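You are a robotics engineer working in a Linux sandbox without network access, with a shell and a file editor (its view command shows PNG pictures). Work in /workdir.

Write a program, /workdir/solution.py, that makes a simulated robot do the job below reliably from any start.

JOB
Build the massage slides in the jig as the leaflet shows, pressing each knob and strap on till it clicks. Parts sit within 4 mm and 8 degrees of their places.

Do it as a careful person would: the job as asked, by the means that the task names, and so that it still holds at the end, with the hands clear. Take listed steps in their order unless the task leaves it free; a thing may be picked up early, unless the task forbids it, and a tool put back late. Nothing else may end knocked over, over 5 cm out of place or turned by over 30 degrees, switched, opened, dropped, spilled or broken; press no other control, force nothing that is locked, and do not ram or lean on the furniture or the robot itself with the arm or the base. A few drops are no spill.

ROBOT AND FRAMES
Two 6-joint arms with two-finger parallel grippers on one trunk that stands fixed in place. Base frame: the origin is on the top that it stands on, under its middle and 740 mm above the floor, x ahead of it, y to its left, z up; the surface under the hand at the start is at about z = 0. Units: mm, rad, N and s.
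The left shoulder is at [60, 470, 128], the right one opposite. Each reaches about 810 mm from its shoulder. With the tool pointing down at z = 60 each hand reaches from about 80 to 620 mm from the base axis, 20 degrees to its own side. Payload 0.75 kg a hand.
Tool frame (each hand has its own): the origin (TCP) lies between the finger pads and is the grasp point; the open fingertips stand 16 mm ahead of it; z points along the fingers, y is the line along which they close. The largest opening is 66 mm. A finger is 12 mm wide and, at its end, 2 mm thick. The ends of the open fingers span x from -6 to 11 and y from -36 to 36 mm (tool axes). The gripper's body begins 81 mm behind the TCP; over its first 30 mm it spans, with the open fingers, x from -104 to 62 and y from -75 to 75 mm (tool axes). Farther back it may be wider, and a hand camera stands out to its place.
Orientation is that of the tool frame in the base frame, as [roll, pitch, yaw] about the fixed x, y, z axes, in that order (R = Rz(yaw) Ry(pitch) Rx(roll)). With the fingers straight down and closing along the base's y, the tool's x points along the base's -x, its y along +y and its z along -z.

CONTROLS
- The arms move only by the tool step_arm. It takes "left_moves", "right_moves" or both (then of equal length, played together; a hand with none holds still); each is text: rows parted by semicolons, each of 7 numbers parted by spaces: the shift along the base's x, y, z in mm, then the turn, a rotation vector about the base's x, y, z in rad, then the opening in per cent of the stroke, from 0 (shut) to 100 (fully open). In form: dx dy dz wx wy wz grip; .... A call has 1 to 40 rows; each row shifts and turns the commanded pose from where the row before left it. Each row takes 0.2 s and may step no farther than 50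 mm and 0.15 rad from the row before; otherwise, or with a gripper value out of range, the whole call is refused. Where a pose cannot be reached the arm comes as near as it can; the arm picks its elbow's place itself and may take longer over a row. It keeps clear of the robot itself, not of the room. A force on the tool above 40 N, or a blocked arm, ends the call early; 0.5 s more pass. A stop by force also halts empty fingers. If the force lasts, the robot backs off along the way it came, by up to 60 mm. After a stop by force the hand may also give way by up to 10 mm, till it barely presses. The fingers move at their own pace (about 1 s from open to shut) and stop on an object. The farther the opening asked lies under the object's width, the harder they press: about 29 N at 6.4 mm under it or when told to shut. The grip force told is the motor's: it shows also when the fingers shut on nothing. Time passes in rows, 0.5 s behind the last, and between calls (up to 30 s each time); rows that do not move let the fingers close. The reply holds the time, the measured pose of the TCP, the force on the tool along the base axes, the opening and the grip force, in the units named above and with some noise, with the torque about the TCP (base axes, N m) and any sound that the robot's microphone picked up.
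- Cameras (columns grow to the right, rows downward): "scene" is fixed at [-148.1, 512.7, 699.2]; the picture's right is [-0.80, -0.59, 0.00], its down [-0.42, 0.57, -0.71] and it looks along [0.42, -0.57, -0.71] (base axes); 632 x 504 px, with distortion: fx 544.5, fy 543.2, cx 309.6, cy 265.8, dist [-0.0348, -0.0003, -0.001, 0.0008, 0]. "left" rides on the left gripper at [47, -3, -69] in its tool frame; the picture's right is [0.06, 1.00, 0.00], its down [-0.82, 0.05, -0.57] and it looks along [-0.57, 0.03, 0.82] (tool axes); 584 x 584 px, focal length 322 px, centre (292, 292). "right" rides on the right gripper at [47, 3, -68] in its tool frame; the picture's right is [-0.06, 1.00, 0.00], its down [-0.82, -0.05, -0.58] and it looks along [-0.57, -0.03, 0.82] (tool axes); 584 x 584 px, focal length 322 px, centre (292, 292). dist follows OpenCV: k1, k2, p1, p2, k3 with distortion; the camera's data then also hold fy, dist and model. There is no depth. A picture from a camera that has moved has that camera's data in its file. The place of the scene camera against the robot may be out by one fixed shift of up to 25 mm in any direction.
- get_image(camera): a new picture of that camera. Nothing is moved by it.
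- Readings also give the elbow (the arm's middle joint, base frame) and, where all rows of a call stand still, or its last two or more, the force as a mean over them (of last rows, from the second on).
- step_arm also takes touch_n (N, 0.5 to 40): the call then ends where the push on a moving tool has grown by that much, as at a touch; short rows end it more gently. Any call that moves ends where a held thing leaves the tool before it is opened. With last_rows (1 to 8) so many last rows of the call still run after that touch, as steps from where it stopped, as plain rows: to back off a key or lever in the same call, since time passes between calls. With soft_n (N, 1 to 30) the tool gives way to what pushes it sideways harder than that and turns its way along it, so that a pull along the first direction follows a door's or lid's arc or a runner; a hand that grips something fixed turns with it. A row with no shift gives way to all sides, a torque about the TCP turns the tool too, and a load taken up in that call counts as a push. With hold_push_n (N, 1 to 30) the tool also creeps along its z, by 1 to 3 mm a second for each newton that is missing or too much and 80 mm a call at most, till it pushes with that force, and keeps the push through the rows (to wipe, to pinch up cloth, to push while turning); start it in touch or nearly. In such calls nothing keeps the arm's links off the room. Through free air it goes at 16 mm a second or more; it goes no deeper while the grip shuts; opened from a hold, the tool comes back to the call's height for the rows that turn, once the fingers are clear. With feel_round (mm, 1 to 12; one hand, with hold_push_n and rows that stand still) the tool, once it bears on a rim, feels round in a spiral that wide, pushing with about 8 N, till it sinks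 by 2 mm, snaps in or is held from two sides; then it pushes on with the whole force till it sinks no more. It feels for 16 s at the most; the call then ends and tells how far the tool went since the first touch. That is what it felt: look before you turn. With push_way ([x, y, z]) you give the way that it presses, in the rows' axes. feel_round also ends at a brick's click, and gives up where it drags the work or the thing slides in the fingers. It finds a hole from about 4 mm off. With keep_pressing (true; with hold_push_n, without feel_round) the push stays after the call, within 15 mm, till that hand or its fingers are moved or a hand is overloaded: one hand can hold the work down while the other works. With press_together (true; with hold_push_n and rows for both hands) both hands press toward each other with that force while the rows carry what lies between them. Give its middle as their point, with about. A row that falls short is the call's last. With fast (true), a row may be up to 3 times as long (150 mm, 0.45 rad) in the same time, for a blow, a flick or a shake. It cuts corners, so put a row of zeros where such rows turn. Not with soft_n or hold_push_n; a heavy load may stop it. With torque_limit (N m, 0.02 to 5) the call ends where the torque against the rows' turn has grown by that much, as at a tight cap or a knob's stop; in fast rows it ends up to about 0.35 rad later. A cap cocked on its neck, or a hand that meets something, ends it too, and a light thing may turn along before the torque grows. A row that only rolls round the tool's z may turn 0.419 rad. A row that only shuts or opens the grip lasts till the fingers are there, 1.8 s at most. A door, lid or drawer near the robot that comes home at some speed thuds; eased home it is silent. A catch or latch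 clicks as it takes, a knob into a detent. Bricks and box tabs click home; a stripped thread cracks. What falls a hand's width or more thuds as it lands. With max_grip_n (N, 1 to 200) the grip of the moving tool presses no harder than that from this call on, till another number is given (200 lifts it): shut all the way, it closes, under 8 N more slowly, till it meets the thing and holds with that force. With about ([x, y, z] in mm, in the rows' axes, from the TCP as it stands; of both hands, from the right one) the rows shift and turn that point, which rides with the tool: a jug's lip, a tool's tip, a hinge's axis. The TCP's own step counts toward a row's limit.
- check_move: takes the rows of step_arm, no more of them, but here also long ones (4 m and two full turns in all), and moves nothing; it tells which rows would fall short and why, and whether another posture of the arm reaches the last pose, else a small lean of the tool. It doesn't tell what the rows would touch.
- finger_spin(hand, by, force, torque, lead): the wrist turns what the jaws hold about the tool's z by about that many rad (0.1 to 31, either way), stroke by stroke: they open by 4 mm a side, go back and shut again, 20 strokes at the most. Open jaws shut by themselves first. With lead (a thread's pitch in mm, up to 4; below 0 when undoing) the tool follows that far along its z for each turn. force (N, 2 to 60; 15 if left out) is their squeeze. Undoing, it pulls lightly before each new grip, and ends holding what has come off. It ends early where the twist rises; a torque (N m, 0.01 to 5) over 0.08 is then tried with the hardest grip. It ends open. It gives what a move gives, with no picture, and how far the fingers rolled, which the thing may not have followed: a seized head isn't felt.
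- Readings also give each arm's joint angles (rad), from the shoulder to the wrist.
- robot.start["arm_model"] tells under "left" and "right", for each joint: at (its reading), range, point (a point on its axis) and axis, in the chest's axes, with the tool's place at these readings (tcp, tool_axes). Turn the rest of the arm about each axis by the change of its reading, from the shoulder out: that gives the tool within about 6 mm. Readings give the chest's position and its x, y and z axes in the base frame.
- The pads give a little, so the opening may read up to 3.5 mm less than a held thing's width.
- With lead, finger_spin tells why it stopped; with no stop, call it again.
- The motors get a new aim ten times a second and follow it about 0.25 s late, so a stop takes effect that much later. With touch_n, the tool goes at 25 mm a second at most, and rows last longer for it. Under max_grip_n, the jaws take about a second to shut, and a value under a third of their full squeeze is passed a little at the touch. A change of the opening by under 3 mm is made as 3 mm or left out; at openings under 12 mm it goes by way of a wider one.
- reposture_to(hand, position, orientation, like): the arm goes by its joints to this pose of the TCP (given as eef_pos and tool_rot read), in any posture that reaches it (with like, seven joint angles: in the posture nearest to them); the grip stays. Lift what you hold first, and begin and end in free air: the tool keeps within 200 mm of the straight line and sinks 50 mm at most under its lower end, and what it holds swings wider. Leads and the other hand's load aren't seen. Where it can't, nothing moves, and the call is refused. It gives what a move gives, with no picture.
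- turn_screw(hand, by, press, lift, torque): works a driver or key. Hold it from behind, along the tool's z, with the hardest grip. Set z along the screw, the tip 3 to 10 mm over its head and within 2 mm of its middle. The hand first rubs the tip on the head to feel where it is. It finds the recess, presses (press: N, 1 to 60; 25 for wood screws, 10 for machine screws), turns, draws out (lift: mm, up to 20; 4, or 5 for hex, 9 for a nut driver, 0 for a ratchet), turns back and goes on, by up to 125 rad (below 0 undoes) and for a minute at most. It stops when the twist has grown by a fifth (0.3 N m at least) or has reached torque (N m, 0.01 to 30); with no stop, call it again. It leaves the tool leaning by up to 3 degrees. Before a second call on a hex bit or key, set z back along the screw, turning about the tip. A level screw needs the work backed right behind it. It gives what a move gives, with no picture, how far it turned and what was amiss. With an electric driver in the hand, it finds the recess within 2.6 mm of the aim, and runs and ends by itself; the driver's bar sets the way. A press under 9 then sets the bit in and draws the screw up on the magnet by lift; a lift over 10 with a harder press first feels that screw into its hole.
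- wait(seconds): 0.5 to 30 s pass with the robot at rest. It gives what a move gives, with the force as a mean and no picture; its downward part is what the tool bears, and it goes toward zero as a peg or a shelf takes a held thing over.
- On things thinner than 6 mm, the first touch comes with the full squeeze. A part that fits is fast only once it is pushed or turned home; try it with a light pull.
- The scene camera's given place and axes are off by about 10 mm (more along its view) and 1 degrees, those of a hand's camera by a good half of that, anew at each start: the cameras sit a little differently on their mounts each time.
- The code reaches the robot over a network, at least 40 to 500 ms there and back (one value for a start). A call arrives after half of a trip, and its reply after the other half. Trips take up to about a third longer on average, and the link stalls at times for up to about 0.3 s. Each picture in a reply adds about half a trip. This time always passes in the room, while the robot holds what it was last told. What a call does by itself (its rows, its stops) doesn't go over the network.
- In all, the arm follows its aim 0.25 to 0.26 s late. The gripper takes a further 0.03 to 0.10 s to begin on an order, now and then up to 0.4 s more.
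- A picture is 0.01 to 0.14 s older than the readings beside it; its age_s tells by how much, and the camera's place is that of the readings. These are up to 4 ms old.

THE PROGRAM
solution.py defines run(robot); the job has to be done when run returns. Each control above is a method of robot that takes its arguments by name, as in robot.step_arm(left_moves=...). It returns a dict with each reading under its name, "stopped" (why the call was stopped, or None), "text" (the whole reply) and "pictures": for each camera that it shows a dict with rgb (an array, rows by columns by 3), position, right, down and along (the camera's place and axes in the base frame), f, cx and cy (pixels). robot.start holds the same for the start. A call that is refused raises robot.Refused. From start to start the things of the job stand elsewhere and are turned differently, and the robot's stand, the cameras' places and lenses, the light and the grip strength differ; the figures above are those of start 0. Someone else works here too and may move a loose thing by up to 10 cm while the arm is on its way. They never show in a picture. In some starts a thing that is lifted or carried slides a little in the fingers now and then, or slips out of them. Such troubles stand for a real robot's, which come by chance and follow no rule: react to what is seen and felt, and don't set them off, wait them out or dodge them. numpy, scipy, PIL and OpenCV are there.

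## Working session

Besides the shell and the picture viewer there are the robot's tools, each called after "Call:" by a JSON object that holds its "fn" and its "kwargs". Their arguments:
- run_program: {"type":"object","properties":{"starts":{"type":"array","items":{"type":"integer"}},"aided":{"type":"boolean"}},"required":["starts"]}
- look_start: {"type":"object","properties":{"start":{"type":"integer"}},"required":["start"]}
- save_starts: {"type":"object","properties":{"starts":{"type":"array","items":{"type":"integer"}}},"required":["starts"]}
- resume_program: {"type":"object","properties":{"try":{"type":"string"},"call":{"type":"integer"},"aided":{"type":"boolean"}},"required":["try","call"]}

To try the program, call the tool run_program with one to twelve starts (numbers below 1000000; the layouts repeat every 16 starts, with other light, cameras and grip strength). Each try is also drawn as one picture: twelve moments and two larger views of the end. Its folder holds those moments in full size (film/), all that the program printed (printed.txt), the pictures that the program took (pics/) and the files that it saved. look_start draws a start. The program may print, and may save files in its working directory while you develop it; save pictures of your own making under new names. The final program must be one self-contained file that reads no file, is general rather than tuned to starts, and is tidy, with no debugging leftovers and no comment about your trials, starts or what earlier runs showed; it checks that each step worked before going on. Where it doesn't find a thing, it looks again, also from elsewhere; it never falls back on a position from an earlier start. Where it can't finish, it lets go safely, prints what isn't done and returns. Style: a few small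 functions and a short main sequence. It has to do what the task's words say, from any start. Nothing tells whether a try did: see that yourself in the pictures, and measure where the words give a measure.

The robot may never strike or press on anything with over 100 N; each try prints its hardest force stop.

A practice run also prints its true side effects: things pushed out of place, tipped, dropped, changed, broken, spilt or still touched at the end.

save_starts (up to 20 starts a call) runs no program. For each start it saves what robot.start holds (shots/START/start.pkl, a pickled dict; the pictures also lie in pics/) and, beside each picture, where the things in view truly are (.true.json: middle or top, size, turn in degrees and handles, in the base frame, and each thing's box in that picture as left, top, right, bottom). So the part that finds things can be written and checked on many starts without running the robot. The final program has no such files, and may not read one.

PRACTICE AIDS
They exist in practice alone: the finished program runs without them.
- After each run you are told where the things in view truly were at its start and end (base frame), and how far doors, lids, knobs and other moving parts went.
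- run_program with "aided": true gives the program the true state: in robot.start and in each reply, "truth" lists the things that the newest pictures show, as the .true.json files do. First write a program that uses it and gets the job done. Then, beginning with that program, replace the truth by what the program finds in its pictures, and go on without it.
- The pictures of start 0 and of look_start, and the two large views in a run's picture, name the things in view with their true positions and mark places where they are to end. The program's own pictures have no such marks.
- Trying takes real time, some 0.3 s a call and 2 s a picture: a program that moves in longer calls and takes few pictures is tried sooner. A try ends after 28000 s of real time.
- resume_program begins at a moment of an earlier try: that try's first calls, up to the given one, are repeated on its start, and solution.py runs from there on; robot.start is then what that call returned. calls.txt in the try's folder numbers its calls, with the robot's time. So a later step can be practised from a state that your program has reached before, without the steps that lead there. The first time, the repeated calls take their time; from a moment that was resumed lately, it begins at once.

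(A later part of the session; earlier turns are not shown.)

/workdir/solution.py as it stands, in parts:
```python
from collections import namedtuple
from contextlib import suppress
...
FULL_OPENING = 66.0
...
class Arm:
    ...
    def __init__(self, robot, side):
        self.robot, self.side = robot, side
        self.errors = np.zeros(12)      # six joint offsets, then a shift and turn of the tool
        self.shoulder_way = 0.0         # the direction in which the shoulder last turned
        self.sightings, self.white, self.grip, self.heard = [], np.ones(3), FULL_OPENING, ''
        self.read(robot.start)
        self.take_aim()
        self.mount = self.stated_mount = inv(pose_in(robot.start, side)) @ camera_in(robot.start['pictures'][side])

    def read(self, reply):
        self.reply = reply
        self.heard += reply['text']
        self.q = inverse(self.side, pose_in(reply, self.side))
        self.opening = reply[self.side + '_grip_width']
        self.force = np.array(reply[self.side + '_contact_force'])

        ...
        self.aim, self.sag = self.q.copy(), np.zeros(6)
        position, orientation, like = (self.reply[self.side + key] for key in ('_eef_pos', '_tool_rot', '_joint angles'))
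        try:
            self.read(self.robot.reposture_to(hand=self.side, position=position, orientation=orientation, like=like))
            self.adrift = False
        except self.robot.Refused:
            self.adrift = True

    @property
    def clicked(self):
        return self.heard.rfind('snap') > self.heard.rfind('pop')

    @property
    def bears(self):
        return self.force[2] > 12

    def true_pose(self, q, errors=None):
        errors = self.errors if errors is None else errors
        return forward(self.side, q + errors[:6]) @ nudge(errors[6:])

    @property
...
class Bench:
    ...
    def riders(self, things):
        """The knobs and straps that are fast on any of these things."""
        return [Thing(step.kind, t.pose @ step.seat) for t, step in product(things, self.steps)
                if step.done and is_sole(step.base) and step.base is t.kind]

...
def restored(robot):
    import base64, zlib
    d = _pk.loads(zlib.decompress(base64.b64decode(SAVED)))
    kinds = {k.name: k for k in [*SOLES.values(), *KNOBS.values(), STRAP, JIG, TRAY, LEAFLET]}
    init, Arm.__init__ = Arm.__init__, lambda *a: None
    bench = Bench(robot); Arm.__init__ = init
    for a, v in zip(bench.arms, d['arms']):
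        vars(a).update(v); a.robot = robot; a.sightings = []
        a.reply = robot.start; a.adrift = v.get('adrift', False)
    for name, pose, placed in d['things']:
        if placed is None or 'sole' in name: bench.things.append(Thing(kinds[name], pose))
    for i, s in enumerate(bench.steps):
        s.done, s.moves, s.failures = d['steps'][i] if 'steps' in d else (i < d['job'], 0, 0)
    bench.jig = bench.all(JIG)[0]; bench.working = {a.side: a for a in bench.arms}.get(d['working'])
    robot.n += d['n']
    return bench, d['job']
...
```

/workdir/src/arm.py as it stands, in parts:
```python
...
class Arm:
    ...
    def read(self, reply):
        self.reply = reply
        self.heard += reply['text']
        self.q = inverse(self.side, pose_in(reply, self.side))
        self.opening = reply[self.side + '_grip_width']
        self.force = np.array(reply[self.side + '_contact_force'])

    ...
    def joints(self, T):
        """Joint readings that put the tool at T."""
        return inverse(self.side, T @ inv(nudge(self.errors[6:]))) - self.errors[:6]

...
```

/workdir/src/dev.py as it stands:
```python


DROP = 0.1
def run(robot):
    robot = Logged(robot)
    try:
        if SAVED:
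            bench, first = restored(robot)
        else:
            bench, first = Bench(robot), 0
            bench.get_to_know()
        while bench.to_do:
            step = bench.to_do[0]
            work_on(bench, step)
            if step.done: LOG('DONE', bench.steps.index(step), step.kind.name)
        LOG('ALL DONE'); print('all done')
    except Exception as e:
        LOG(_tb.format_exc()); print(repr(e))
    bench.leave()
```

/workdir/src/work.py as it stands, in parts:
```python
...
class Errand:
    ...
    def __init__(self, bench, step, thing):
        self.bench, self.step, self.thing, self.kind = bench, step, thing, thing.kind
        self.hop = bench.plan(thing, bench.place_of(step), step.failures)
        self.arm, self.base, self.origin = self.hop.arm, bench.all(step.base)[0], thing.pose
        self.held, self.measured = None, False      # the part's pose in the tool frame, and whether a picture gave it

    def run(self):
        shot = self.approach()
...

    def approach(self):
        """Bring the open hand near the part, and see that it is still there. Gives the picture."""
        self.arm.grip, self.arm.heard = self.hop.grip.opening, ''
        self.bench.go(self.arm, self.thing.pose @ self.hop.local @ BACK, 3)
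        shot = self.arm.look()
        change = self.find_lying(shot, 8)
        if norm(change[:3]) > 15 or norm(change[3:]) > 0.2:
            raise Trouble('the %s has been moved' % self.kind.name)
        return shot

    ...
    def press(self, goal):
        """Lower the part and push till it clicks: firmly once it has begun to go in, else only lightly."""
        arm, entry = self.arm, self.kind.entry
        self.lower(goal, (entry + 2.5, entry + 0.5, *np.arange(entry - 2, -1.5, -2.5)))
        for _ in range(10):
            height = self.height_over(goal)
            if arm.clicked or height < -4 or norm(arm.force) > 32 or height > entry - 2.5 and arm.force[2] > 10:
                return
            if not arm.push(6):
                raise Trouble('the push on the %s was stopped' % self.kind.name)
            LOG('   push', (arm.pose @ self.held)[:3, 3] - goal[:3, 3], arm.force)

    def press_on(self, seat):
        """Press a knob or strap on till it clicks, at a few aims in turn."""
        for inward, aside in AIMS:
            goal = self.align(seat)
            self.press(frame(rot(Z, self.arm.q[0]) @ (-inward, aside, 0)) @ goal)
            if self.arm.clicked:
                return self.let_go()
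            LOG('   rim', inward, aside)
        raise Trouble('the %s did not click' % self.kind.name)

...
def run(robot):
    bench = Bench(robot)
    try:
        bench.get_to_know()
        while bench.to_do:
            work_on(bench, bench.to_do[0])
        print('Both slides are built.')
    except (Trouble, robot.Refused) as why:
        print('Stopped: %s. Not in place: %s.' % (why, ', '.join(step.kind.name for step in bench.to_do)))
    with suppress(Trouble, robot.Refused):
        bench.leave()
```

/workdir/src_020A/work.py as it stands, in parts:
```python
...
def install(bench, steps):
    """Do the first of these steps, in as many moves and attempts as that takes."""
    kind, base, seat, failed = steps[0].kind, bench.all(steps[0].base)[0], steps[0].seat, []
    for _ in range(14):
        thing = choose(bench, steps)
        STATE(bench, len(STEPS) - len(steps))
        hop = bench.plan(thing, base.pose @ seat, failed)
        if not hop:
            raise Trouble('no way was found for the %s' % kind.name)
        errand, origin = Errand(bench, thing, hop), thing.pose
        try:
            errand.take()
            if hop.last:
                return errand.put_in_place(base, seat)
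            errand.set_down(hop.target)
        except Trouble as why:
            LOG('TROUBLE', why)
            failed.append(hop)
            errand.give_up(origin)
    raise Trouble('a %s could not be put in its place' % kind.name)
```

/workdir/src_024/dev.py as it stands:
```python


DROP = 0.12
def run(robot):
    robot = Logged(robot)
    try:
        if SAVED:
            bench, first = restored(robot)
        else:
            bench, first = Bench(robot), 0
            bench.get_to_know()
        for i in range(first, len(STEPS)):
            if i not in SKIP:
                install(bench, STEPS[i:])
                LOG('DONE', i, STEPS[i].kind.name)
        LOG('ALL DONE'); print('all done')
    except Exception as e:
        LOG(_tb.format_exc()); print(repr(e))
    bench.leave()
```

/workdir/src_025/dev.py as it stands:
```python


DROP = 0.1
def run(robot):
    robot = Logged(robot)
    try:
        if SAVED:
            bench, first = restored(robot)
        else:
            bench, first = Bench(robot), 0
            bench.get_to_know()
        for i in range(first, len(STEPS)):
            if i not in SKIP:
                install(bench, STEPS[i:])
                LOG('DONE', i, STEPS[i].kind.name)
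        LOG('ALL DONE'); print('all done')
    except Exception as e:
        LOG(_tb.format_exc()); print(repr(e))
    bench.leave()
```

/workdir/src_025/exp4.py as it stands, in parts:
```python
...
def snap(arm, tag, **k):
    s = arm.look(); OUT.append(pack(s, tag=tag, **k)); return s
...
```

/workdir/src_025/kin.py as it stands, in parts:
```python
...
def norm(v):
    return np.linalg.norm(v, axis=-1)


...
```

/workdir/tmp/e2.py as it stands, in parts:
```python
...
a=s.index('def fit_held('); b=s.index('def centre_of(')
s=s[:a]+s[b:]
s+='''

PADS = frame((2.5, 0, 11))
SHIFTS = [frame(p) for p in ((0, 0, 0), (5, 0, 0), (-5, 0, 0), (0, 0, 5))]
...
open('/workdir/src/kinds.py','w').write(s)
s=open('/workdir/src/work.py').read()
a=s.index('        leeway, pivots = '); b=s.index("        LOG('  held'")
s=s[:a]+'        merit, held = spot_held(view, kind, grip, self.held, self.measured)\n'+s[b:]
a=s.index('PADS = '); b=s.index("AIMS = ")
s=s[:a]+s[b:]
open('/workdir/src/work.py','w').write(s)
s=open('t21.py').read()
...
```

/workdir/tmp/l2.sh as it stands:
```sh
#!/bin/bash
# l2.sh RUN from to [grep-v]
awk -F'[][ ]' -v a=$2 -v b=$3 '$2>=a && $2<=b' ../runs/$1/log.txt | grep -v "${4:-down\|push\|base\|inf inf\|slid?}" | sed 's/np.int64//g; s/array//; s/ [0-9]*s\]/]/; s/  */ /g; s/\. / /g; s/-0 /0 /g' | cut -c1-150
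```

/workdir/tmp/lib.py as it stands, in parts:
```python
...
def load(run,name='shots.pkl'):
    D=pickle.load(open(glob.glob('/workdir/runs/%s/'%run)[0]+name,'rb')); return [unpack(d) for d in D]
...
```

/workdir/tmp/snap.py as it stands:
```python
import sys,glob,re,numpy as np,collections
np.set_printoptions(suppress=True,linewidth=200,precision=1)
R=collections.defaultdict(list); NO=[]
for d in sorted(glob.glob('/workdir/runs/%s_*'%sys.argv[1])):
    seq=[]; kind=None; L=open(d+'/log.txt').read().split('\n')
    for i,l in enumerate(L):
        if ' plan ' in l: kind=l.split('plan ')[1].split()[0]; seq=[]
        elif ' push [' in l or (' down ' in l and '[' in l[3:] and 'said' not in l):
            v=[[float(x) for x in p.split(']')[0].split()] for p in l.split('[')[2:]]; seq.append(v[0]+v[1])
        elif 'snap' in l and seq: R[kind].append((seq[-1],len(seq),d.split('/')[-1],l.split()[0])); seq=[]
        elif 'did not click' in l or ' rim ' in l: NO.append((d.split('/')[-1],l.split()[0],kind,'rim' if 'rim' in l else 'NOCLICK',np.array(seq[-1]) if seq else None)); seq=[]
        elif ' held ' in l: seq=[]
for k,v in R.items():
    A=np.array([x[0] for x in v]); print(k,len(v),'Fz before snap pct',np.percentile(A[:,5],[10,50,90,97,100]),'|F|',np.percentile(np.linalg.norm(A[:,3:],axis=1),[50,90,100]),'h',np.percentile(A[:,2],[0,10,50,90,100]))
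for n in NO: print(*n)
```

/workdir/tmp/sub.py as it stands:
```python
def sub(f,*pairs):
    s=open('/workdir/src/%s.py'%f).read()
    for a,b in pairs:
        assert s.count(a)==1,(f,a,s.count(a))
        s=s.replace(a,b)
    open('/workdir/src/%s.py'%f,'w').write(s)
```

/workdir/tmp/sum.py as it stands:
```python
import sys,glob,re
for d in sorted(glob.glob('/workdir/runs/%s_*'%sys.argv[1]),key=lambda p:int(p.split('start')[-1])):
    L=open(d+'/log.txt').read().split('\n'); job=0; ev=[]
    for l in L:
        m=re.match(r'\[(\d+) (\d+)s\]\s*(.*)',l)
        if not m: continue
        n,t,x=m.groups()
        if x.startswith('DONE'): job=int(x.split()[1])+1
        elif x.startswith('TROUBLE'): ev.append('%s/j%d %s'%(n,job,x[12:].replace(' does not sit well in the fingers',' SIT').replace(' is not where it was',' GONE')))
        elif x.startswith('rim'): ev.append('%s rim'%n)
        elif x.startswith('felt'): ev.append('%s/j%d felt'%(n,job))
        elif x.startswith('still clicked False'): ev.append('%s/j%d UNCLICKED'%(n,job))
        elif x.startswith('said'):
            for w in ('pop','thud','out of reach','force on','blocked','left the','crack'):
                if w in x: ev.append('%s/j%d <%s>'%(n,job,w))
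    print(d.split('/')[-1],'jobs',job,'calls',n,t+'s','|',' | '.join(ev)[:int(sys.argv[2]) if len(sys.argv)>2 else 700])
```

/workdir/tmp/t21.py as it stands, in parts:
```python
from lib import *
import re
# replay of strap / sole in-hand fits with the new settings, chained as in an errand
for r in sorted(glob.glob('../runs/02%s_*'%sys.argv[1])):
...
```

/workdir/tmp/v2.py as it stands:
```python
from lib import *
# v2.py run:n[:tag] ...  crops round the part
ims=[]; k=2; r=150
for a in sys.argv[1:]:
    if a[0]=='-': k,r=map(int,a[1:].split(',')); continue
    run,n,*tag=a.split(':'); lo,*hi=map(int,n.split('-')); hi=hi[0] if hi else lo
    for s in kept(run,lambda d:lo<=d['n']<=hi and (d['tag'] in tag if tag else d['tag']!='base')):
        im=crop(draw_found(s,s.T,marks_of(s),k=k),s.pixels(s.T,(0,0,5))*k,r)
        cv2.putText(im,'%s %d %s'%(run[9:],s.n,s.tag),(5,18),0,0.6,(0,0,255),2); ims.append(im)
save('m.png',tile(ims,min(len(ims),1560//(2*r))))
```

```bash
cd /workdir/tmp
python3 sum.py 027 900 | grep "start83\|start79\|start72"; grep -c pop ../runs/027_*/log.txt | tr '\n' ' '
```

```text
027_start72 jobs 20 calls 1036 1750s | 362 rim | 500/j13 <left the> | 500/j13 right arm was stopped | 559/j14 right arm was stopped | 578/j14 fingers shut beside the white knob | 621/j14 right arm was stopped | 681/j15 white knob was stopped on its way down | 790/j18 right arm was stopped | 812/j18 right arm was stopped | 894/j19 left arm was stopped | 943/j19 left arm was stopped | 990 rim | 993/j19 left sole is not seen under the strap
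027_start79 jobs 14 calls 1165 2116s | 130/j1 left sole was stopped on its way down | 192/j2 push on the red knob was stopped | 483/j11 left arm was stopped | 518/j11 right arm was stopped | 554 rim | 562 rim | 581 rim | 592 rim | 599 rim | 599/j11 green knob did not click | 676/j11 right arm was stopped | 744/j13 green knob GONE | 762/j13 right arm was stopped | 790/j13 <left the> | 790/j13 left arm was stopped | 855/j13 left arm was stopped | 868/j13 green knob has been moved | 938/j14 right sole is not seen under the white knob | 954/j14 right sole GONE
027_start83 jobs 20 calls 998 1918s | 90/j0 right arm was stopped | 134/j1 left arm was stopped | 227/j4 right arm was stopped | 241/j4 <pop> | 249/j4 red knob was stopped on its way down | 413/j7 push on the red knob was stopped | 645/j14 right arm was stopped | 667/j14 <left the> | 667/j14 fingers shut beside the white knob | 902/j19 strap was stopped on its way down | 919/j19 strap GONE
../runs/027_start65/log.txt:0 ../runs/027_start66/log.txt:0 ../runs/027_start68/log.txt:0 ../runs/027_start70/log.txt:0 ../runs/027_start72/log.txt:0 ../runs/027_start74/log.txt:0 ../runs/027_start75/log.txt:0 ../runs/027_start79/log.txt:0 ../runs/027_start80/log.txt:0 ../runs/027_start83/log.txt:1 ../runs/027_start85/log.txt:0 ../runs/027_start92/log.txt:0 
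```

```bash
cd /workdir/tmp; ./l2.sh 027_start83 222 250 "inf inf\|slid\|base"; echo; ./l2.sh 027_start79 785 960 "inf inf\|slid\|base\|down\|push"| cut -c1-130
```

```text
[222] gripped 22.7 [-0.6 1.2 6.2] [0.97 0.34 1.76 0 0 0 ]
[224] held 1.0 [ 1.08 1.06 -0.01 0 0 0 ] [ 0.95 -0.04 18.67] open 22.7
[224] DROP [389.6, -147.3, 85.7] 22.7
[227] TROUBLE the right arm was stopped
[231] hunt ['red knob'] [ 383.28 -150.62 0 ]
[234] found red knob [ 382.55 -152.46 38.14] up 1.0 1.0 45 truth (([-20.55, 12.46, 0.86]), 0)
[236] found red knob [ 382.2 -152.91 38.13] up 1.0 1.0 45 truth (([-20.2 , 12.91, 0.87]), 0)
[236] plan red knob 130 cost 0.38 5.62 grip ((1), (0)) to 19 [ 390 -459.17 0 ] 0.0
[238] lying red knob 1.0 48 [ 0.22 -0.92 -0.02 0 0 0.02] truth (([-20.44, 13.83, 0.89]), 0)
[241] said: ['heard: pop']
[241] gripped 22.2 [-0.8 0.4 10.2] [-0.15 -1.95 -1.73 0.01 0 0 ]
[243] held 0.77 [-0.18 1.71 -0.32 0 0 0 ] [ 1.24 -0.44 20.11] open 22.1
[245] held 1.0 [-1.2 0.33 -2.87 0 0 0 ] [ 0.17 0.18 22.98] open 22.1
[246] down 20 [-0.9 -0.15 20.28] [-0.1 -0.2 2.7]
[246] DROP [397.2, -460.1, 39.7] 22.1
[249] TROUBLE the red knob was stopped on its way down

[786] gripped 18.5 [-3.2 5.1 12.8] [ 0.37 6.92 2.58 -0.03 -0.01 0.01]
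[790] said: ['stopped in row 10 (left hand): the held thing left the tool; the commanded pose is now the measured one']
[790] TROUBLE the left arm was stopped
[795] hunt ['green knob'] [326.92 -17.4 0 ]
[798] found green knob [ 284.88 -139.11 9.85] up -0.0 0.8 128 truth (([8.12, 4.11, 0.15]), 90)
[803] found green knob [ 284.51 -139.31 9.86] up 0.0 0.97 77 truth (([8.49, 4.31, 0.14]), 90)
[803] plan green knob 702 cost 3.62 8.34 grip ((1), (4)) to 380 [110 193.52 0 ] 0.0
[814] gripped 17.8 [-4.3 -3.5 5.4] [-1.75 -1.33 0.75 0 0 0.01]
[837] lying green knob 0.94 45 [-1.11 -0.7 -0.01 0 0 0 ] truth (([3.62, 3.17, 1.33]), 0)
[842] found green knob [110.97 195.87 7.29] up 1.0 0.92 44 truth (([ 3.03, 1.13, -0.29]), 0)
[842] plan green knob 2 cost 0.07 1.14 grip ((0), (0)) to 1 [358.98 65.54 30.36] -91.18
[844] lying green knob 0.94 45 [-0.37 -0.35 -0.02 0 0 0 ] truth (([ 3.41, 1.48, -0.27]), 0)
[849] gripped 18.2 [-1.5 4.5 0.5] [-1.26 0.13 0.29 0 0 0.01]
[851] held 0.9 [-0.12 -0.35 -1 0 0 0 ] [ 2.76 -0.16 19.61] open 18.2
[852] DROP [366.5, 73.3, 78.6] 18.2
[855] TROUBLE the left arm was stopped
[861] hunt ['green knob'] [360.88 67.35 0 ]
[864] found green knob [359.81 64.99 37.3 ] up 1.0 1.0 45 truth (([5.19, 8.01, 2.7 ]), 0)
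[866] found green knob [359.27 64.83 37.31] up 1.0 1.0 45 truth (([5.73, 8.17, 2.69]), 0)
[866] plan green knob 122 cost 1.95 6.51 grip ((0), (0)) to 54 [470 433.52 0 ] 0.0
[868] lying green knob 0.78 62 [ 0.96 -3.53 9.82 -1.26 1.17 1.26] truth (([5.26, 4.42, 0.17]), 0)
[868] TROUBLE the green knob has been moved
[870] found green knob [359.26 65.03 37.3 ] up 1.0 1.0 45 truth (([5.74, 7.97, 2.7 ]), 0)
[870] plan green knob 122 cost 0.67 6.18 grip ((0), (0)) to 65 [470 353.52 0 ] 0.0
[873] lying green knob 1.0 45 [0.97 2.57 0.02 0 0 0.02] truth (([4.78, 5.39, 2.68]), 0)
[876] gripped 18.2 [ 0.5 -0.3 6.8] [-0.91 0.34 0.07 0 0 -0.01]
[878] held 0.88 [-0.69 -0.32 0.99 0 0 0 ] [ 3.39 -0.18 18.46] open 18.2
[880] held 0.95 [-0.4 -0.4 0 0 0 0 ] [ 3.93 -0.04 18.46] open 17.8
[891] lying green knob 1.0 48 [ 0.12 -0.48 -0.01 0 0 0 ] truth (([-1.39, 8.67, -0.66]), 0)
[893] found green knob [471.27 353.33 7.29] up 1.0 1.0 48 truth (([-1.27, 8.67, -0.29]), 0)
[893] plan green knob 2 cost 0.33 0.52 grip ((0), (0)) to 1 [358.98 65.54 30.36] -91.18
[895] lying green knob 1.0 45 [ 0.35 0.11 -0.01 0 0 -0.01] truth (([-1.62, 8.55, -0.29]), 0)
[899] gripped 17.8 [-2.5 1.9 4.2] [ 0.94 -0.02 2.66 0 0 0 ]
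[901] held 1.0 [ 1.06 -0.49 1.37 0 0 0 ] [ 0.91 -0.04 16.79] open 17.8
[905] held 0.86 [ 0.32 0.46 0 0 0 0 ] [ 0.72 0.48 16.79] open 17.8
[907] held 0.84 [ 0.05 -0.3 0 0 0 0 ] [ 0.59 0.21 16.79] open 17.8
[915] said: ['heard: snap']
[918] DONE 13 green knob
[918] plan white knob 2 cost 0.04 0.07 grip ((1), (0)) to 1 [288.75 -56.76 29.33] -90.81
[925] lying white knob 1.0 76 [-1.73 -0.53 -0.05 0 0 0 ] truth (([9.9 , 3.53, 0.01]), 0)
[931] gripped 14.7 [ 0.2 -0.2 5.4] [ 0.38 0.71 0.6 0 0 0 ]
[933] held 1.0 [-0.02 1.04 -1.67 0 0 0 ] [ 1.55 -0.05 20.45] open 14.7
[938] held 1.0 [ 0.03 0.07 0 0 0 0 ] [ 1.48 -0.02 20.45] open 14.7
[938] TROUBLE the right sole is not seen under the white knob
[950] plan right sole 2 cost 0.23 0.23 grip ((1), (0)) to 1 [312.49 -61.9 29.94] -90.92
[954] lying right sole 0.13 41 [-0.97 -1.71 0.5 0 -0.04 -0.04] truth (([-5.48, 38.53, 21.13]), 24)
[954] TROUBLE the right sole is not where it was
[954] hunt ['right sole'] [313.21 -61.08 0 ]
[956] hunt ['right sole'] [313.21 -61.08 0 ]
[958] hunt ['right sole'] [250 -66.48 0 ]
[960] hunt ['right sole'] [400 -66.48 0 ]
```

```bash
cd /workdir/tmp; python3 v2.py -1,130 027_start83:234-245 027_start79:762-800; ./l2.sh 027_start79 755 786 "inf inf\|slid\|base\|down\|push"| cut -c1-130; ./l2.sh 027_start83 170 222 "inf inf\|slid\|base\|down\|push\|held"| cut -c1-130
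```

```text
[756] gripped 18.5 [-2.7 -1.5 0.5] [ 0.39 -0.22 0.26 0.01 -0.01 -0.01]
[758] held 0.97 [-1.36 -0.64 -0.17 0 0 0 ] [ 2.04 0.14 20.14] open 18.5
[759] DROP [355.6, -52.6, 106.6] 18.5
[762] TROUBLE the right arm was stopped
[766] hunt ['green knob'] [356.76 -63.67 0 ]
[769] found green knob [359.75 -62 38.85] up -0.0 0.83 48 truth (([5.25, 3 , 7.15]), 54)
[771] found green knob [358.97 -61.9 38.86] up -0.0 0.84 51 truth (([6.03, 2.9 , 7.14]), 54)
[771] plan green knob 702 cost 5.98 7.56 grip ((0), (3)) to 206 [390 353.52 0 ] 0.0
[786] gripped 18.5 [-3.2 5.1 12.8] [ 0.37 6.92 2.58 -0.03 -0.01 0.01]
[171] lying red knob 1.0 48 [-0.82 -0.63 0.01 0 0 0 ] truth (([ 7.77, -0.59, -0.16]), 0)
[176] gripped 22.8 [-3.2 -1.6 1.2] [-1.01 -0.1 0.48 0 0 0 ]
[192] said: ['heard: snap']
[195] DONE 2 red knob
[195] plan red knob 2 cost 0.04 0.03 grip ((1), (0)) to 1 [ 351.74 -138.68 30.08] -89.44
[197] lying red knob 1.0 48 [-0.94 -0.67 -0.02 0 0 -0.02] truth (([ 8.2 , 0.17, -0.11]), 0)
[200] gripped 22.8 [0.1 0.2 5.2] [-0.01 -0.17 0.13 0 0 0 ]
[214] said: ['heard: snap']
[217] DONE 3 red knob
[217] plan red knob 2 cost 0.03 0.03 grip ((1), (0)) to 1 [ 393.33 -139.3 29.8 ] -89.56
[219] lying red knob 1.0 48 [-0.96 -0.51 -0.02 0 0 -0.01] truth None
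[222] gripped 22.7 [-0.6 1.2 6.2] [0.97 0.34 1.76 0 0 0 ]
```

View /workdir/tmp/m.png

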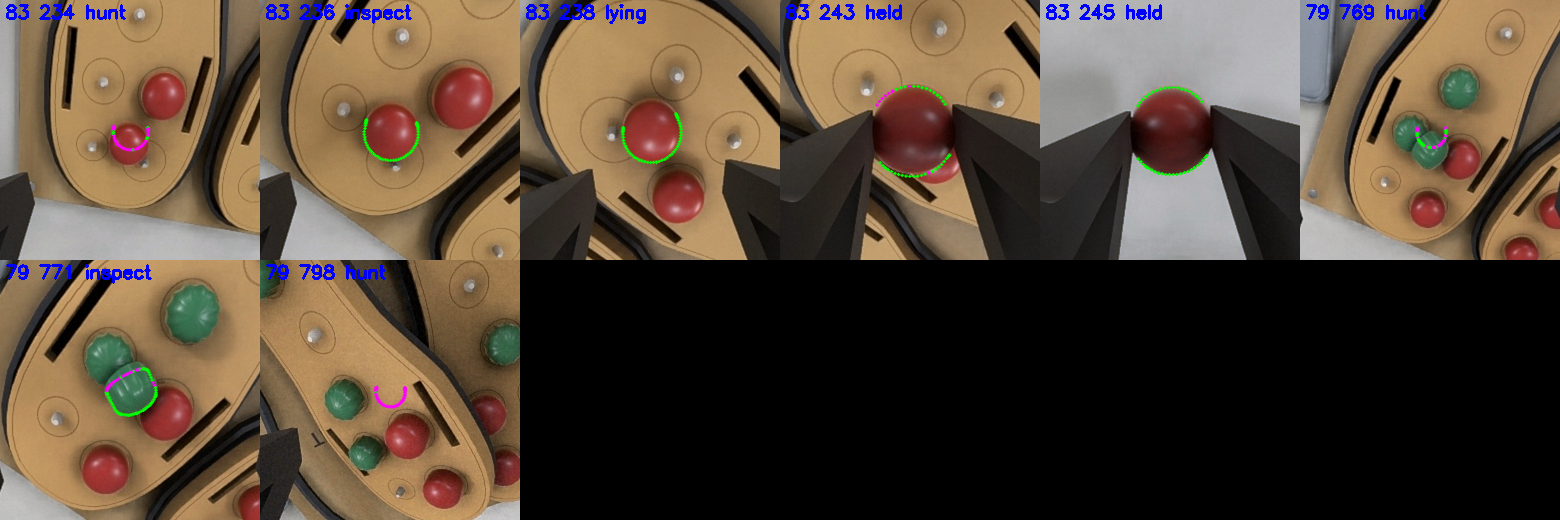

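```bash
cd /workdir/tmp; ./l2.sh 027_start72 972 1040 "inf inf\|slid" | cut -c1-110 | head -48; echo; ./l2.sh 027_start72 485 500 "inf inf\|slid" | cut -c1-130; echo;  grep -B6 "cannot reach" ../runs/027_start70/log.txt | cut -c1-150; python3 snap.py 027 | cut -c1-120
```

```text
[973] held 0.98 [-0.15 -0.01 -0.35 0 0.02 0 ] [ 9.11 0.04 60.22] open 51.0
[973] base 0.97 129 [ 0.06 0.29 -0.18 0 0 0 ]
[974] down 15.5 [-2.06 -0.7 10.67] [-8.4 12.6 -3 ]
[975] down 13.5 [-1.94 -0.66 10.68] [-8.6 12.8 -3.7]
[976] down 11.0 [-0.7 -0.55 10.58] [-4.4 5.2 -1.3]
[977] down 8.5 [-1.15 0.23 2.72] [ 4.2 -9.8 3.8]
[978] down 6.0 [-0.94 0.28 5.24] [-9.3 13.6 -4 ]
[979] down 3.5 [-0.64 -0.13 3.14] [ 2.6 -5.7 2.4]
[980] down 1.0 [-0.55 -0.49 2.56] [ 8.1 -15.2 1.8]
[981] push [-0.63 0.06 1.74] [ 8.9 -13.9 3.3]
[982] push [-0.75 0.59 1.56] [-0.6 -2.5 -0.3]
[983] push [-1.18 1.62 2.5 ] [-2.3 0.4 1 ]
[984] push [-1.39 2.3 1.1 ] [ 3.9 -7.9 10.7]
[985] push [-1.46 2.7 1.02] [-1 -0.9 8.7]
[986] push [-1.45 4.06 0.68] [-6 5.3 9.9]
[987] push [-1.4 3.96 0.65] [ 8.1 -15.5 21.7]
[988] push [-1.5 4.05 0.55] [-1.2 -1.6 18 ]
[989] push [-1.48 4.18 -0.33] [ 0.4 -4.9 23.2]
[990] push [-1.48 4.34 -0.72] [ 3 -7.8 25 ]
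[990] rim 0.5 0
[993] held 0.83 [-3.81 0.31 1.58 0 0.02 -0.01] [ 5.1 -0.27 59.26] open 51.0
[993] base 0.61 93 [6.09 3.7 0.75 0 0 0 ]
[993] TROUBLE the left sole is not seen under the strap
[997] down 20 [ 2.31 -0.79 24.2 ] [ 5.1 -4 1 ]
[998] down 15 [ 1.17 0.92 13.73] [ 0 -0.8 1.7]
[999] down 10 [ 1.07 1.08 10.34] [ 1.2 -0.8 3.1]
[1000] down 6 [1.08 0.32 7.12] [ 1.4 -1.5 2.9]
[1001] down 3 [-0.61 -0.56 2.31] [ 0 -1.3 1.9]
[1002] down 0 [ 1.12 -2.07 0.4 ] [ 1.1 -3 7.1]
[1005] plan left sole 2 cost 0.25 0.25 grip ((0), (0)) to 1 [321.67 -38.6 30.03] -88.83
[1008] lying left sole 0.94 246 [ 1.25 0.31 -0.78 0 0 0 ] truth (([-2.08, -4.83, 5.36]), 0)
[1008] seated 0.97 138 [ 1.17 1.43 -1.11 0 0.01 0 ]
[1008] DONE 1 left sole
[1008] plan strap 2 cost 2.3 3.21 grip ((0), (1)) to 1 [363.53 -39.36 29.79] -88.83
[1008] plan strap 702 cost 2.3 3.21 grip ((0), (1)) to 1 [363.53 -39.36 29.79] -88.83
[1010] lying strap 0.94 144 [ 1.34 -0.45 -0.06 0 0 0.01] truth (([ 2.49, -6.5 , -0.64]), 0)
[1013] gripped 23.3 [1.2 0.2 7.8] [ 1.08 -0.17 -0.45 0 0 0 ]
[1015] held 1.0 [-0.64 0.32 -0.64 0 -0.03 0 ] [10.23 0.08 61.54] open 23.3
[1019] held 1.0 [-0.19 0.17 0.98 0 0.03 0 ] [ 9.81 -0.09 60.64] open 51.0
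[1019] base 0.98 158 [ 1.19 -0.08 0.87 0 0 0 ]
[1021] held 0.99 [-0.1 0.1 -0.48 0 0.02 -0.01] [ 9.81 -0.19 61.13] open 51.0
[1021] base 1.0 134 [-0.28 -0.27 -0.13 0 0 0 ]
[1022] down 15.5 [ 0.04 -0.22 14.94] [-8.4 13.2 -3.9]
[1023] down 13.5 [ 0.16 -0.86 12.94] [ 3 -6.5 3.5]
[1024] down 11.0 [-0.07 -1.17 11.65] [-2.3 3.1 0.5]
[1025] down 8.5 [-0.57 -1.12 10.65] [-8.2 11.9 -0.5]
[1026] down 6.0 [-0.77 -1.23 9.85] [-1.9 1.5 2.4]
[1027] down 3.5 [-0.79 -1.49 4.86] [ 2.3 -5.1 3.2]

[485] said: ['heard: snap']
[485] push [ 0.15 -0.86 -0.39] [-5.1 8.3 8.8]
[488] DONE 12 green knob
[488] plan green knob 2 cost 1.06 1.04 grip ((1), (1)) to 1 [363.02 -23.1 30.32] -89.1
[494] lying green knob 0.91 71 [-2.36 0.01 -0.03 0 0 0.01] truth (([ 3.24, -5.04, -0.26]), 0)
[499] gripped 17.2 [-4.2 -9.7 1.4] [-0.66 1.08 -1.12 0 0.01 0 ]
[500] said: ['stopped in row 3 (right hand): the held thing left the tool; the commanded pose is now the measured one']
[500] TROUBLE the right arm was stopped

[832 1522s]   plan strap 2 cost inf inf grip (np.int64(0), np.int64(0)) to 1 [ 365.47 -144.97   30.05] -89.32
[832 1530s]   plan strap 702 cost 1.84 8.45 grip (np.int64(0), np.int64(49)) to 616 [ 110.   -119.89   13.  ] -60.0
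[836 1537s]   lying strap 0.95 162 [ 2.15  2.74 -3.83  0.    0.04  0.  ] truth (array([-3.51,  0.21,  1.51]), 90)
[840 1539s]   gripped 4.2 [1.9 1.  6.1] [ 0.23  0.63 -0.23 -0.   -0.01  0.  ]
[842 1542s]   slid? 0.64 0.94
[842 1542s]   held 0.94 [-0.57 -5.08  5.05 -0.18 -0.05 -0.03] [16.26 37.57 23.87] open 4.2
[842 1542s] TROUBLE the left arm cannot reach its goal
red 71 Fz before snap pct [12.  14.7 16.3 17.3 17.6] |F| [15.1 17.1 19.1] h [-1.1  0.1  0.5  1.   1.7]
green 70 Fz before snap pct [ 8.8 14.1 15.7 16.4 17.4] |F| [14.8 16.6 17.8] h [-0.1  0.4  1.1  1.7  2.7]
white 44 Fz before snap pct [10.3 13.7 16.4 17.  17.5] |F| [14.1 17.7 21.4] h [-1.1 -0.1  0.7  2.2  2.4]
strap 22 Fz before snap pct [16.4 19.2 22.1 23.1 23.6] |F| [19.9 22.4 26. ] h [0.1 0.3 0.8 1.1 1.3]
027_start66 [445 green rim [ 0.1  2.2  6.  -0.5 -0.3 14. ]
027_start70 [807 strap rim [ 0.1 -0.3 14.3  0.3 -1.3 14.5]
027_start70 [815 strap rim [ 0.7  0.5 14.1  1.6 -0.3 13.1]
027_start72 [362 green rim [ 0.3  1.3  7.1 -0.5 -1.4 15.8]
027_start72 [990 strap rim [-1.5  4.3 -0.7  3.  -7.8 25. ]
027_start79 [554 green rim [ 0.2  1.7  6.1  3.8  9.1 12.6]
027_start79 [562 green rim [-1.1  1.8  5.  -0.6  2.3 10.1]
027_start79 [581 green rim [-6.  -3.8 -2.4 -0.4  5.8 29.5]
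027_start79 [592 green rim [ 2.2  1.7  4.9 -0.6 -5.7 10.7]
027_start79 [599 green rim [ 1.6  0.9  5.7  3.2  6.8 11.7]
027_start79 [599 green NOCLICK None
027_start80 [559 green rim [-0.9  1.7  6.5 -1.7 -1.  16.1]
027_start80 [1063 white rim [ 0.3  1.2  5.6  2.8  3.8 13.9]
027_start80 [1072 white rim [ 0.9  1.2  5.4 -0.9 -1.1 12.6]
027_start80 [1088 white rim [-5.9 -2.4 -8.   2.   6.7 32.7]
027_start80 [1100 white rim [-5.5 -1.6 -4.2 -1.3  1.6 15.6]
027_start80 [1118 white rim [ 0.3 -5.4 -6.4  1.9  3.2  6.9]
027_start80 [1118 white NOCLICK None
027_start80 [1439 strap rim [-2.2  1.9 -0.3  9.7 12.1 28.5]
027_start92 [700 green rim [ 0.6  1.7  6.2 -0.1  1.1 12.5]
```

```bash
cd /workdir/tmp; cat > snap2.py <<'EOF'
import sys,glob,re,pickle,numpy as np,collections
np.set_printoptions(suppress=True,linewidth=200,precision=1)
rows=[]
for d in sorted(glob.glob('/workdir/runs/%s_*'%sys.argv[1])):
    if d.endswith('023_start38'): continue
    J={}; f=open(d+'/joints.pkl','rb')
    while True:
        try: j=pickle.load(f); J[j['n']]=j
        except Exception: break
    seq=[]; kind=None; first=True
    for l in open(d+'/log.txt').read().split('\n'):
        if ' plan ' in l: kind=l.split('plan ')[1].split()[0]; seq=[]; first=True
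        elif ' push [' in l or (' down ' in l and 'said' not in l and 'TROUBLE' not in l):
            v=[[float(x) for x in p.split(']')[0].split()] for p in l.split('[')[2:]]; seq.append(v[0]+v[1]+['push' in l,int(l.split()[0][1:])])
        elif ('snap' in l or ' rim ' in l) and seq:
            A=np.array(seq,float); j=J.get(int(A[0,7]))
            if first and j: 
                e=np.linalg.norm(A[:,:2],axis=1); entry=13 if kind=='strap' else 7; k=(A[:,2]<entry+.5).argmax()
                rows.append((kind=='strap',j['q'][2],'snap' in l,A[:,6].sum(),e[k],e[-1],A[0,2]-entry-2.5,j['side']=='left'))
            seq=[]; first=False
        elif ' held ' in l: seq=[]
R=np.array(rows,float)
for strap in (0,1):
    for lo,hi in ((0,.5),(.5,.6),(.6,.7),(.7,.85),(.85,1.1),(1.1,1.5),(1.5,3)):
        A=R[(R[:,0]==strap)&(R[:,1]>=lo)&(R[:,1]<hi)]
        if len(A): print('strap' if strap else 'knob',lo,hi,'n',len(A),'fail',int((A[:,2]==0).sum()),'pushes',np.percentile(A[:,3],[50,90,100]),'entry err',np.percentile(A[:,4],[50,90,100]),'end err',np.percentile(A[:,5],[50,90,100]),'first z err',np.percentile(A[:,6],[0,10,90,100]))
EOF
python3 snap2.py '02[34567]'
```

```text
knob 0 0.5 n 8 fail 1 pushes [3.  5.3 6. ] entry err [1.  1.5 2. ] end err [1.2 1.8 2.2] first z err [-1.7 -1.   3.   4.8]
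knob 0.5 0.6 n 22 fail 0 pushes [3.  5.9 7. ] entry err [0.8 1.4 2.3] end err [1.  2.1 2.5] first z err [-3.7 -1.8  1.4  2.2]
knob 0.6 0.7 n 33 fail 1 pushes [2. 5. 6.] entry err [0.7 1.1 1.6] end err [0.9 1.6 3.5] first z err [-3.8 -2.1  1.9  3.5]
knob 0.7 0.85 n 52 fail 3 pushes [2. 3. 6.] entry err [0.8 1.3 1.9] end err [0.8 1.4 1.9] first z err [-5.3 -2.6  1.5  3. ]
knob 0.85 1.1 n 62 fail 0 pushes [2. 3. 3.] entry err [0.6 1.3 1.7] end err [0.7 1.1 1.9] first z err [-3.  -1.6  1.2  2.5]
knob 1.1 1.5 n 168 fail 2 pushes [2. 3. 4.] entry err [0.6 1.2 2.3] end err [0.8 1.3 2.2] first z err [-3.  -1.4  1.1  2.1]
knob 1.5 3 n 305 fail 8 pushes [2. 3. 5.] entry err [0.6 1.1 2.1] end err [0.7 1.3 4. ] first z err [-1.9 -0.9  0.9  2.5]
strap 0 0.5 n 1 fail 0 pushes [5. 5. 5.] entry err [0.9 0.9 0.9] end err [1.7 1.7 1.7] first z err [-0.2 -0.2 -0.2 -0.2]
strap 0.5 0.6 n 3 fail 1 pushes [ 4.   8.8 10. ] entry err [0.9 1.9 2.2] end err [1.8 4.  4.6] first z err [-4.8 -4.7 -1.3 -0.6]
strap 0.7 0.85 n 9 fail 0 pushes [4. 5. 5.] entry err [0.8 1.7 1.9] end err [1.4 2.  2.4] first z err [-3.2 -3.   0.4  0.5]
strap 0.85 1.1 n 15 fail 2 pushes [4.  4.6 5. ] entry err [0.9 1.9 2.9] end err [0.9 2.4 2.5] first z err [-4.7 -1.   1.4  2.1]
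strap 1.1 1.5 n 24 fail 3 pushes [4.  5.7 9. ] entry err [0.8 1.4 1.8] end err [0.9 1.9 2.9] first z err [-1.7 -0.9  1.1  1.3]
strap 1.5 3 n 22 fail 3 pushes [4. 5. 9.] entry err [0.7 1.5 3.8] end err [1.3 2.  5. ] first z err [-1.  -0.8  0.6  1.2]
```

```bash
cd /workdir/tmp; ./l2.sh 027_start80 1412 1465 "inf inf\|lying\|plan" | cut -c1-100; echo; ./l2.sh 027_start70 795 830 "inf inf\|lying\|plan" | cut -c1-100; grep -h "slid\|  held" ../runs/027_start72/log.txt | awk -F'[][ ]' '$2>=965 && $2<=973'
```

```text
[1418] gripped 23.0 [ 3.6 -1.7 8.1] [ 0.53 0.16 1.11 0 0 0 ]
[1420] held 1.0 [-0.56 -0.46 0.64 -0.01 -0.01 0 ] [ 2.56 -0.33 59.96] open 23.0
[1423] held 1.0 [-0.08 0.01 0.41 0 -0.01 0 ] [ 2.64 -0.32 59.55] open 50.8
[1423] base 1.0 129 [ 1.52 0.28 0.79 0 0 0 ]
[1425] held 0.98 [-0.01 -0.06 0.07 0 0 0 ] [ 2.65 -0.38 59.48] open 50.8
[1425] base 1.0 128 [ 0.05 0.04 -0.18 0 0 0 ]
[1426] down 15.5 [-0.34 0.89 14.56] [1.2 1 1.4]
[1427] down 13.5 [-0.17 -0.08 12.76] [1.3 2.8 3.4]
[1428] down 11.0 [ 0.2 0.68 11.1 ] [2.1 2.5 5.1]
[1429] down 8.5 [ 0.11 0.84 10.69] [-0.2 1 6.2]
[1430] down 6.0 [0.11 1.51 9.88] [-0.7 1.6 9 ]
[1431] push [-1.32 1.45 3.19] [0 0.7 3.1]
[1432] push [-1.21 1.46 1.9 ] [3.7 6.4 7.8]
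[1433] push [-1.55 1.24 1.03] [ 0.8 4.5 10.6]
[1434] push [-1.65 1.34 0.93] [ 2.9 6.7 15.3]
[1435] push [-1.74 1.44 0.82] [ 5.6 9.9 20.2]
[1436] push [-1.85 1.58 0.62] [ 3.4 6.9 21.9]
[1437] push [-1.82 1.53 0.42] [ 9.4 12.2 27.8]
[1438] push [-2.03 1.77 0.22] [ 7.2 10.9 27.6]
[1439] push [-2.18 1.88 -0.27] [ 9.7 12.1 28.5]
[1439] rim 0.5 0
[1442] held 1.0 [-3.03 0.87 0.9 0.02 0.05 0 ] [ 5.7 0.51 58.63] open 50.8
[1442] base 1.0 90 [ 0.02 0.34 0.19 0 0 0 ]
[1443] down 15.5 [-0.35 -0.72 15.95] [-6.1 -6.5 -1.5]
[1444] down 13.5 [ 1.28 2.09 15.55] [1.7 0.2 2.9]
[1445] down 11.0 [ 1.05 1.1 11.42] [1 0.7 4.6]
[1446] down 8.5 [ 0.38 2.13 10 ] [2.4 4.5 8.4]
[1447] down 6.0 [-0.19 2.41 7.34] [1.9 2.7 5.7]
[1448] down 3.5 [-0.31 2.31 3.42] [-0.6 2.1 4.9]
[1449] down 1.0 [-0.43 2.39 1.85] [-0.5 1.4 5.5]
[1450] push [-0.43 2.52 1.34] [0.8 3 8 ]
[1451] push [-0.37 2.62 1.03] [-1.4 1.9 10.2]
[1452] push [-0.61 2.64 0.75] [ 0.7 2.7 16.3]
[1453] push [-0.7 2.73 0.25] [ 0.8 5 19.1]
[1454] said: ['heard: snap']
[1454] push [-0.32 4.28 -0.68] [ 3.9 6.2 19.9]
[1457] DONE 18 strap

[796] gripped 23.1 [ 0.7 -0.3 6.9] [-0.25 0.23 0.5 0 0 0 ]
[798] held 1.0 [-1.5 -0.2 -0.61 -0.01 0.01 0.02] [ 3.88 -0.64 60.58] open 23.1
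[802] held 0.99 [-0.05 0 0.49 0 -0.02 0 ] [ 3.93 -0.64 60.09] open 50.7
[802] base 1.0 124 [ 0.34 -0.34 0.63 0 0 0 ]
[804] held 0.98 [ 0.1 -0.13 0.06 0 -0.01 0 ] [ 3.82 -0.76 60.03] open 50.7
[804] base 0.98 104 [-0.04 0.18 -0.03 0 0 0 ]
[805] down 15.5 [-0.29 0.15 15.22] [2.4 0.9 2.6]
[806] down 13.5 [-0.01 -0.03 14.7 ] [-3.4 -1.6 4.5]
[807] down 11.0 [ 0.09 -0.34 14.3 ] [ 0.3 -1.3 14.5]
[807] rim 0.5 0
[812] held 0.99 [ 0.59 -0.08 0.02 0 -0.01 0 ] [ 3.23 -0.84 59.99] open 50.7
[812] base 0.99 100 [-0.09 -0.04 0.01 0 0 0 ]
[813] down 15.5 [ 0.85 0.83 16.54] [ 0 -0.4 0.7]
[814] down 13.5 [ 0.57 0.53 14.48] [2.5 0 4.4]
[815] down 11.0 [ 0.66 0.53 14.08] [ 1.6 -0.3 13.1]
[815] rim 1.3 0
[818] held 1.0 [ 0.3 -0.05 -0.05 0 -0.01 0 ] [ 2.93 -0.9 60.04] open 50.7
[818] base 1.0 109 [ 0.54 -0.33 0.14 0 0 0 ]
[819] down 15.5 [ 1.69 -0.35 16.67] [1.4 0.9 3.1]
[820] down 13.5 [ 1.19 -0.07 14.28] [1.5 1.4 2.7]
[821] down 11.0 [ 0.46 0.41 11.58] [3.4 0.9 4.2]
[822] down 8.5 [1.51 0.96 9.33] [3.8 0.9 4 ]
[823] down 6.0 [1.53 0.72 7.14] [ 2.6 -0.6 3.7]
[824] down 3.5 [1.46 0.8 3.96] [2.2 1.3 4.3]
[825] down 1.0 [1.34 0.62 2.26] [ 2.9 -0.3 5.4]
[826] push [1.36 0.31 1.78] [ 2 -0.8 7.7]
[827] push [ 1.37 -0.09 0.79] [ 3.9 -0.8 15.3]
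[828] push [ 1.48 -0.31 0.6 ] [ 5.3 1.8 19.1]
[829] said: ['heard: snap']
[829] push [ 1.71 -1.85 -0.38] [ 4.8 -0.7 23.1]
[969 1686s]   held 0.98 [-0.25  0.21  0.97  0.    0.03  0.  ] [ 9.19  0.03 59.86] open 51.0
[973 1689s]   held 0.98 [-0.15 -0.01 -0.35 -0.    0.02 -0.  ] [ 9.11  0.04 60.22] open 51.0
```

```bash
cd /workdir/tmp; for f in ../runs/027_*/log.txt; do echo -n "$(grep -o 'heard: [a-z, ]*' $f | grep -o snap | wc -l) "; done; echo; grep -ho "heard: [^']*" ../runs/02[3-7]_*/log.txt | sort | uniq -c; python3 - <<'EOF'
from sub import sub
sub('kin',('from collections import namedtuple','import re\nfrom collections import namedtuple'))
sub('arm',
("self.sightings, self.white, self.grip, self.heard = [], np.ones(3), FULL_OPENING, ''","self.sightings, self.sounds, self.white, self.grip = [], [], np.ones(3), FULL_OPENING"),
('''    def read(self, reply):
        self.reply = reply
        self.heard += reply['text']
''','''    def listen(self, reply):
        """Note the sounds of parts that snap on or pop off."""
        self.sounds += re.findall(r'\\b(snap|pop)\\b', reply['text'])

    def read(self, reply):
        self.listen(reply)
        self.reply = reply
'''),
("        self.heard += reply['text']\n","        self.listen(reply)\n"),
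('''    @property
    def clicked(self):
        return self.heard.rfind('snap') > self.heard.rfind('pop')

''',''))
s=open('/workdir/src/work.py').read()
s=s.replace('self.arm.clicked','self.clicked()').replace('arm.clicked','self.clicked()')
open('/workdir/src/work.py','w').write(s)
sub('work',
("and whether a picture gave it\n","and whether a picture gave it\n        self.sounds_before = len(self.arm.sounds)\n"),
("        self.arm.grip, self.arm.heard = self.hop.grip.opening, ''\n","        self.arm.grip = self.hop.grip.opening\n"),
('''    def approach(self):''','''    def clicked(self):
        return self.arm.sounds[self.sounds_before:][-1:] == ['snap']

    def approach(self):'''),
("for _ in range(10):","for _ in range(14):"),
('''        print('Both slides are built.')
''','''        sounds = [sound for arm in bench.arms for sound in arm.sounds]
        all_fast = sounds.count('snap') - sounds.count('pop') >= len(bench.riders(bench.things))
        print('Both slides are built.' if all_fast else 'All parts are in place, but one was heard to come loose again.')
'''))
sub('dbg',("a.reply = robot.start;","a.sounds = v.get('sounds', []); a.reply = robot.start;"))
EOF
cd ..; sed -i 's/^DROP = .*/DROP = 0/' src/dev.py; ./b.sh; grep -n "heard\|clicked" solution.py | cut -c1-150
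```

```text
18 18 18 18 18 18 18 12 18 18 18 18 
      3 heard: pop
      1 heard: pop, pop
    726 heard: snap
      1 heard: thud
1434:    def clicked(self):
1522:            if self.clicked() or height < -4 or norm(arm.force) > 32 or height > entry - 2.5 and arm.force[2] > 10:
1533:            if self.clicked():
1539:        """A part that has clicked on and stays on when the fingers open is done with; any other must be found anew."""
1541:        if self.clicked():
1551:            if self.clicked() or not self.holds():
1604:        print('Both slides are built.' if all_fast else 'All parts are in place, but one was heard to come loose again.')
1638:            if name == 'get_image': lines = [l for l in lines if 'heard' in l]
```

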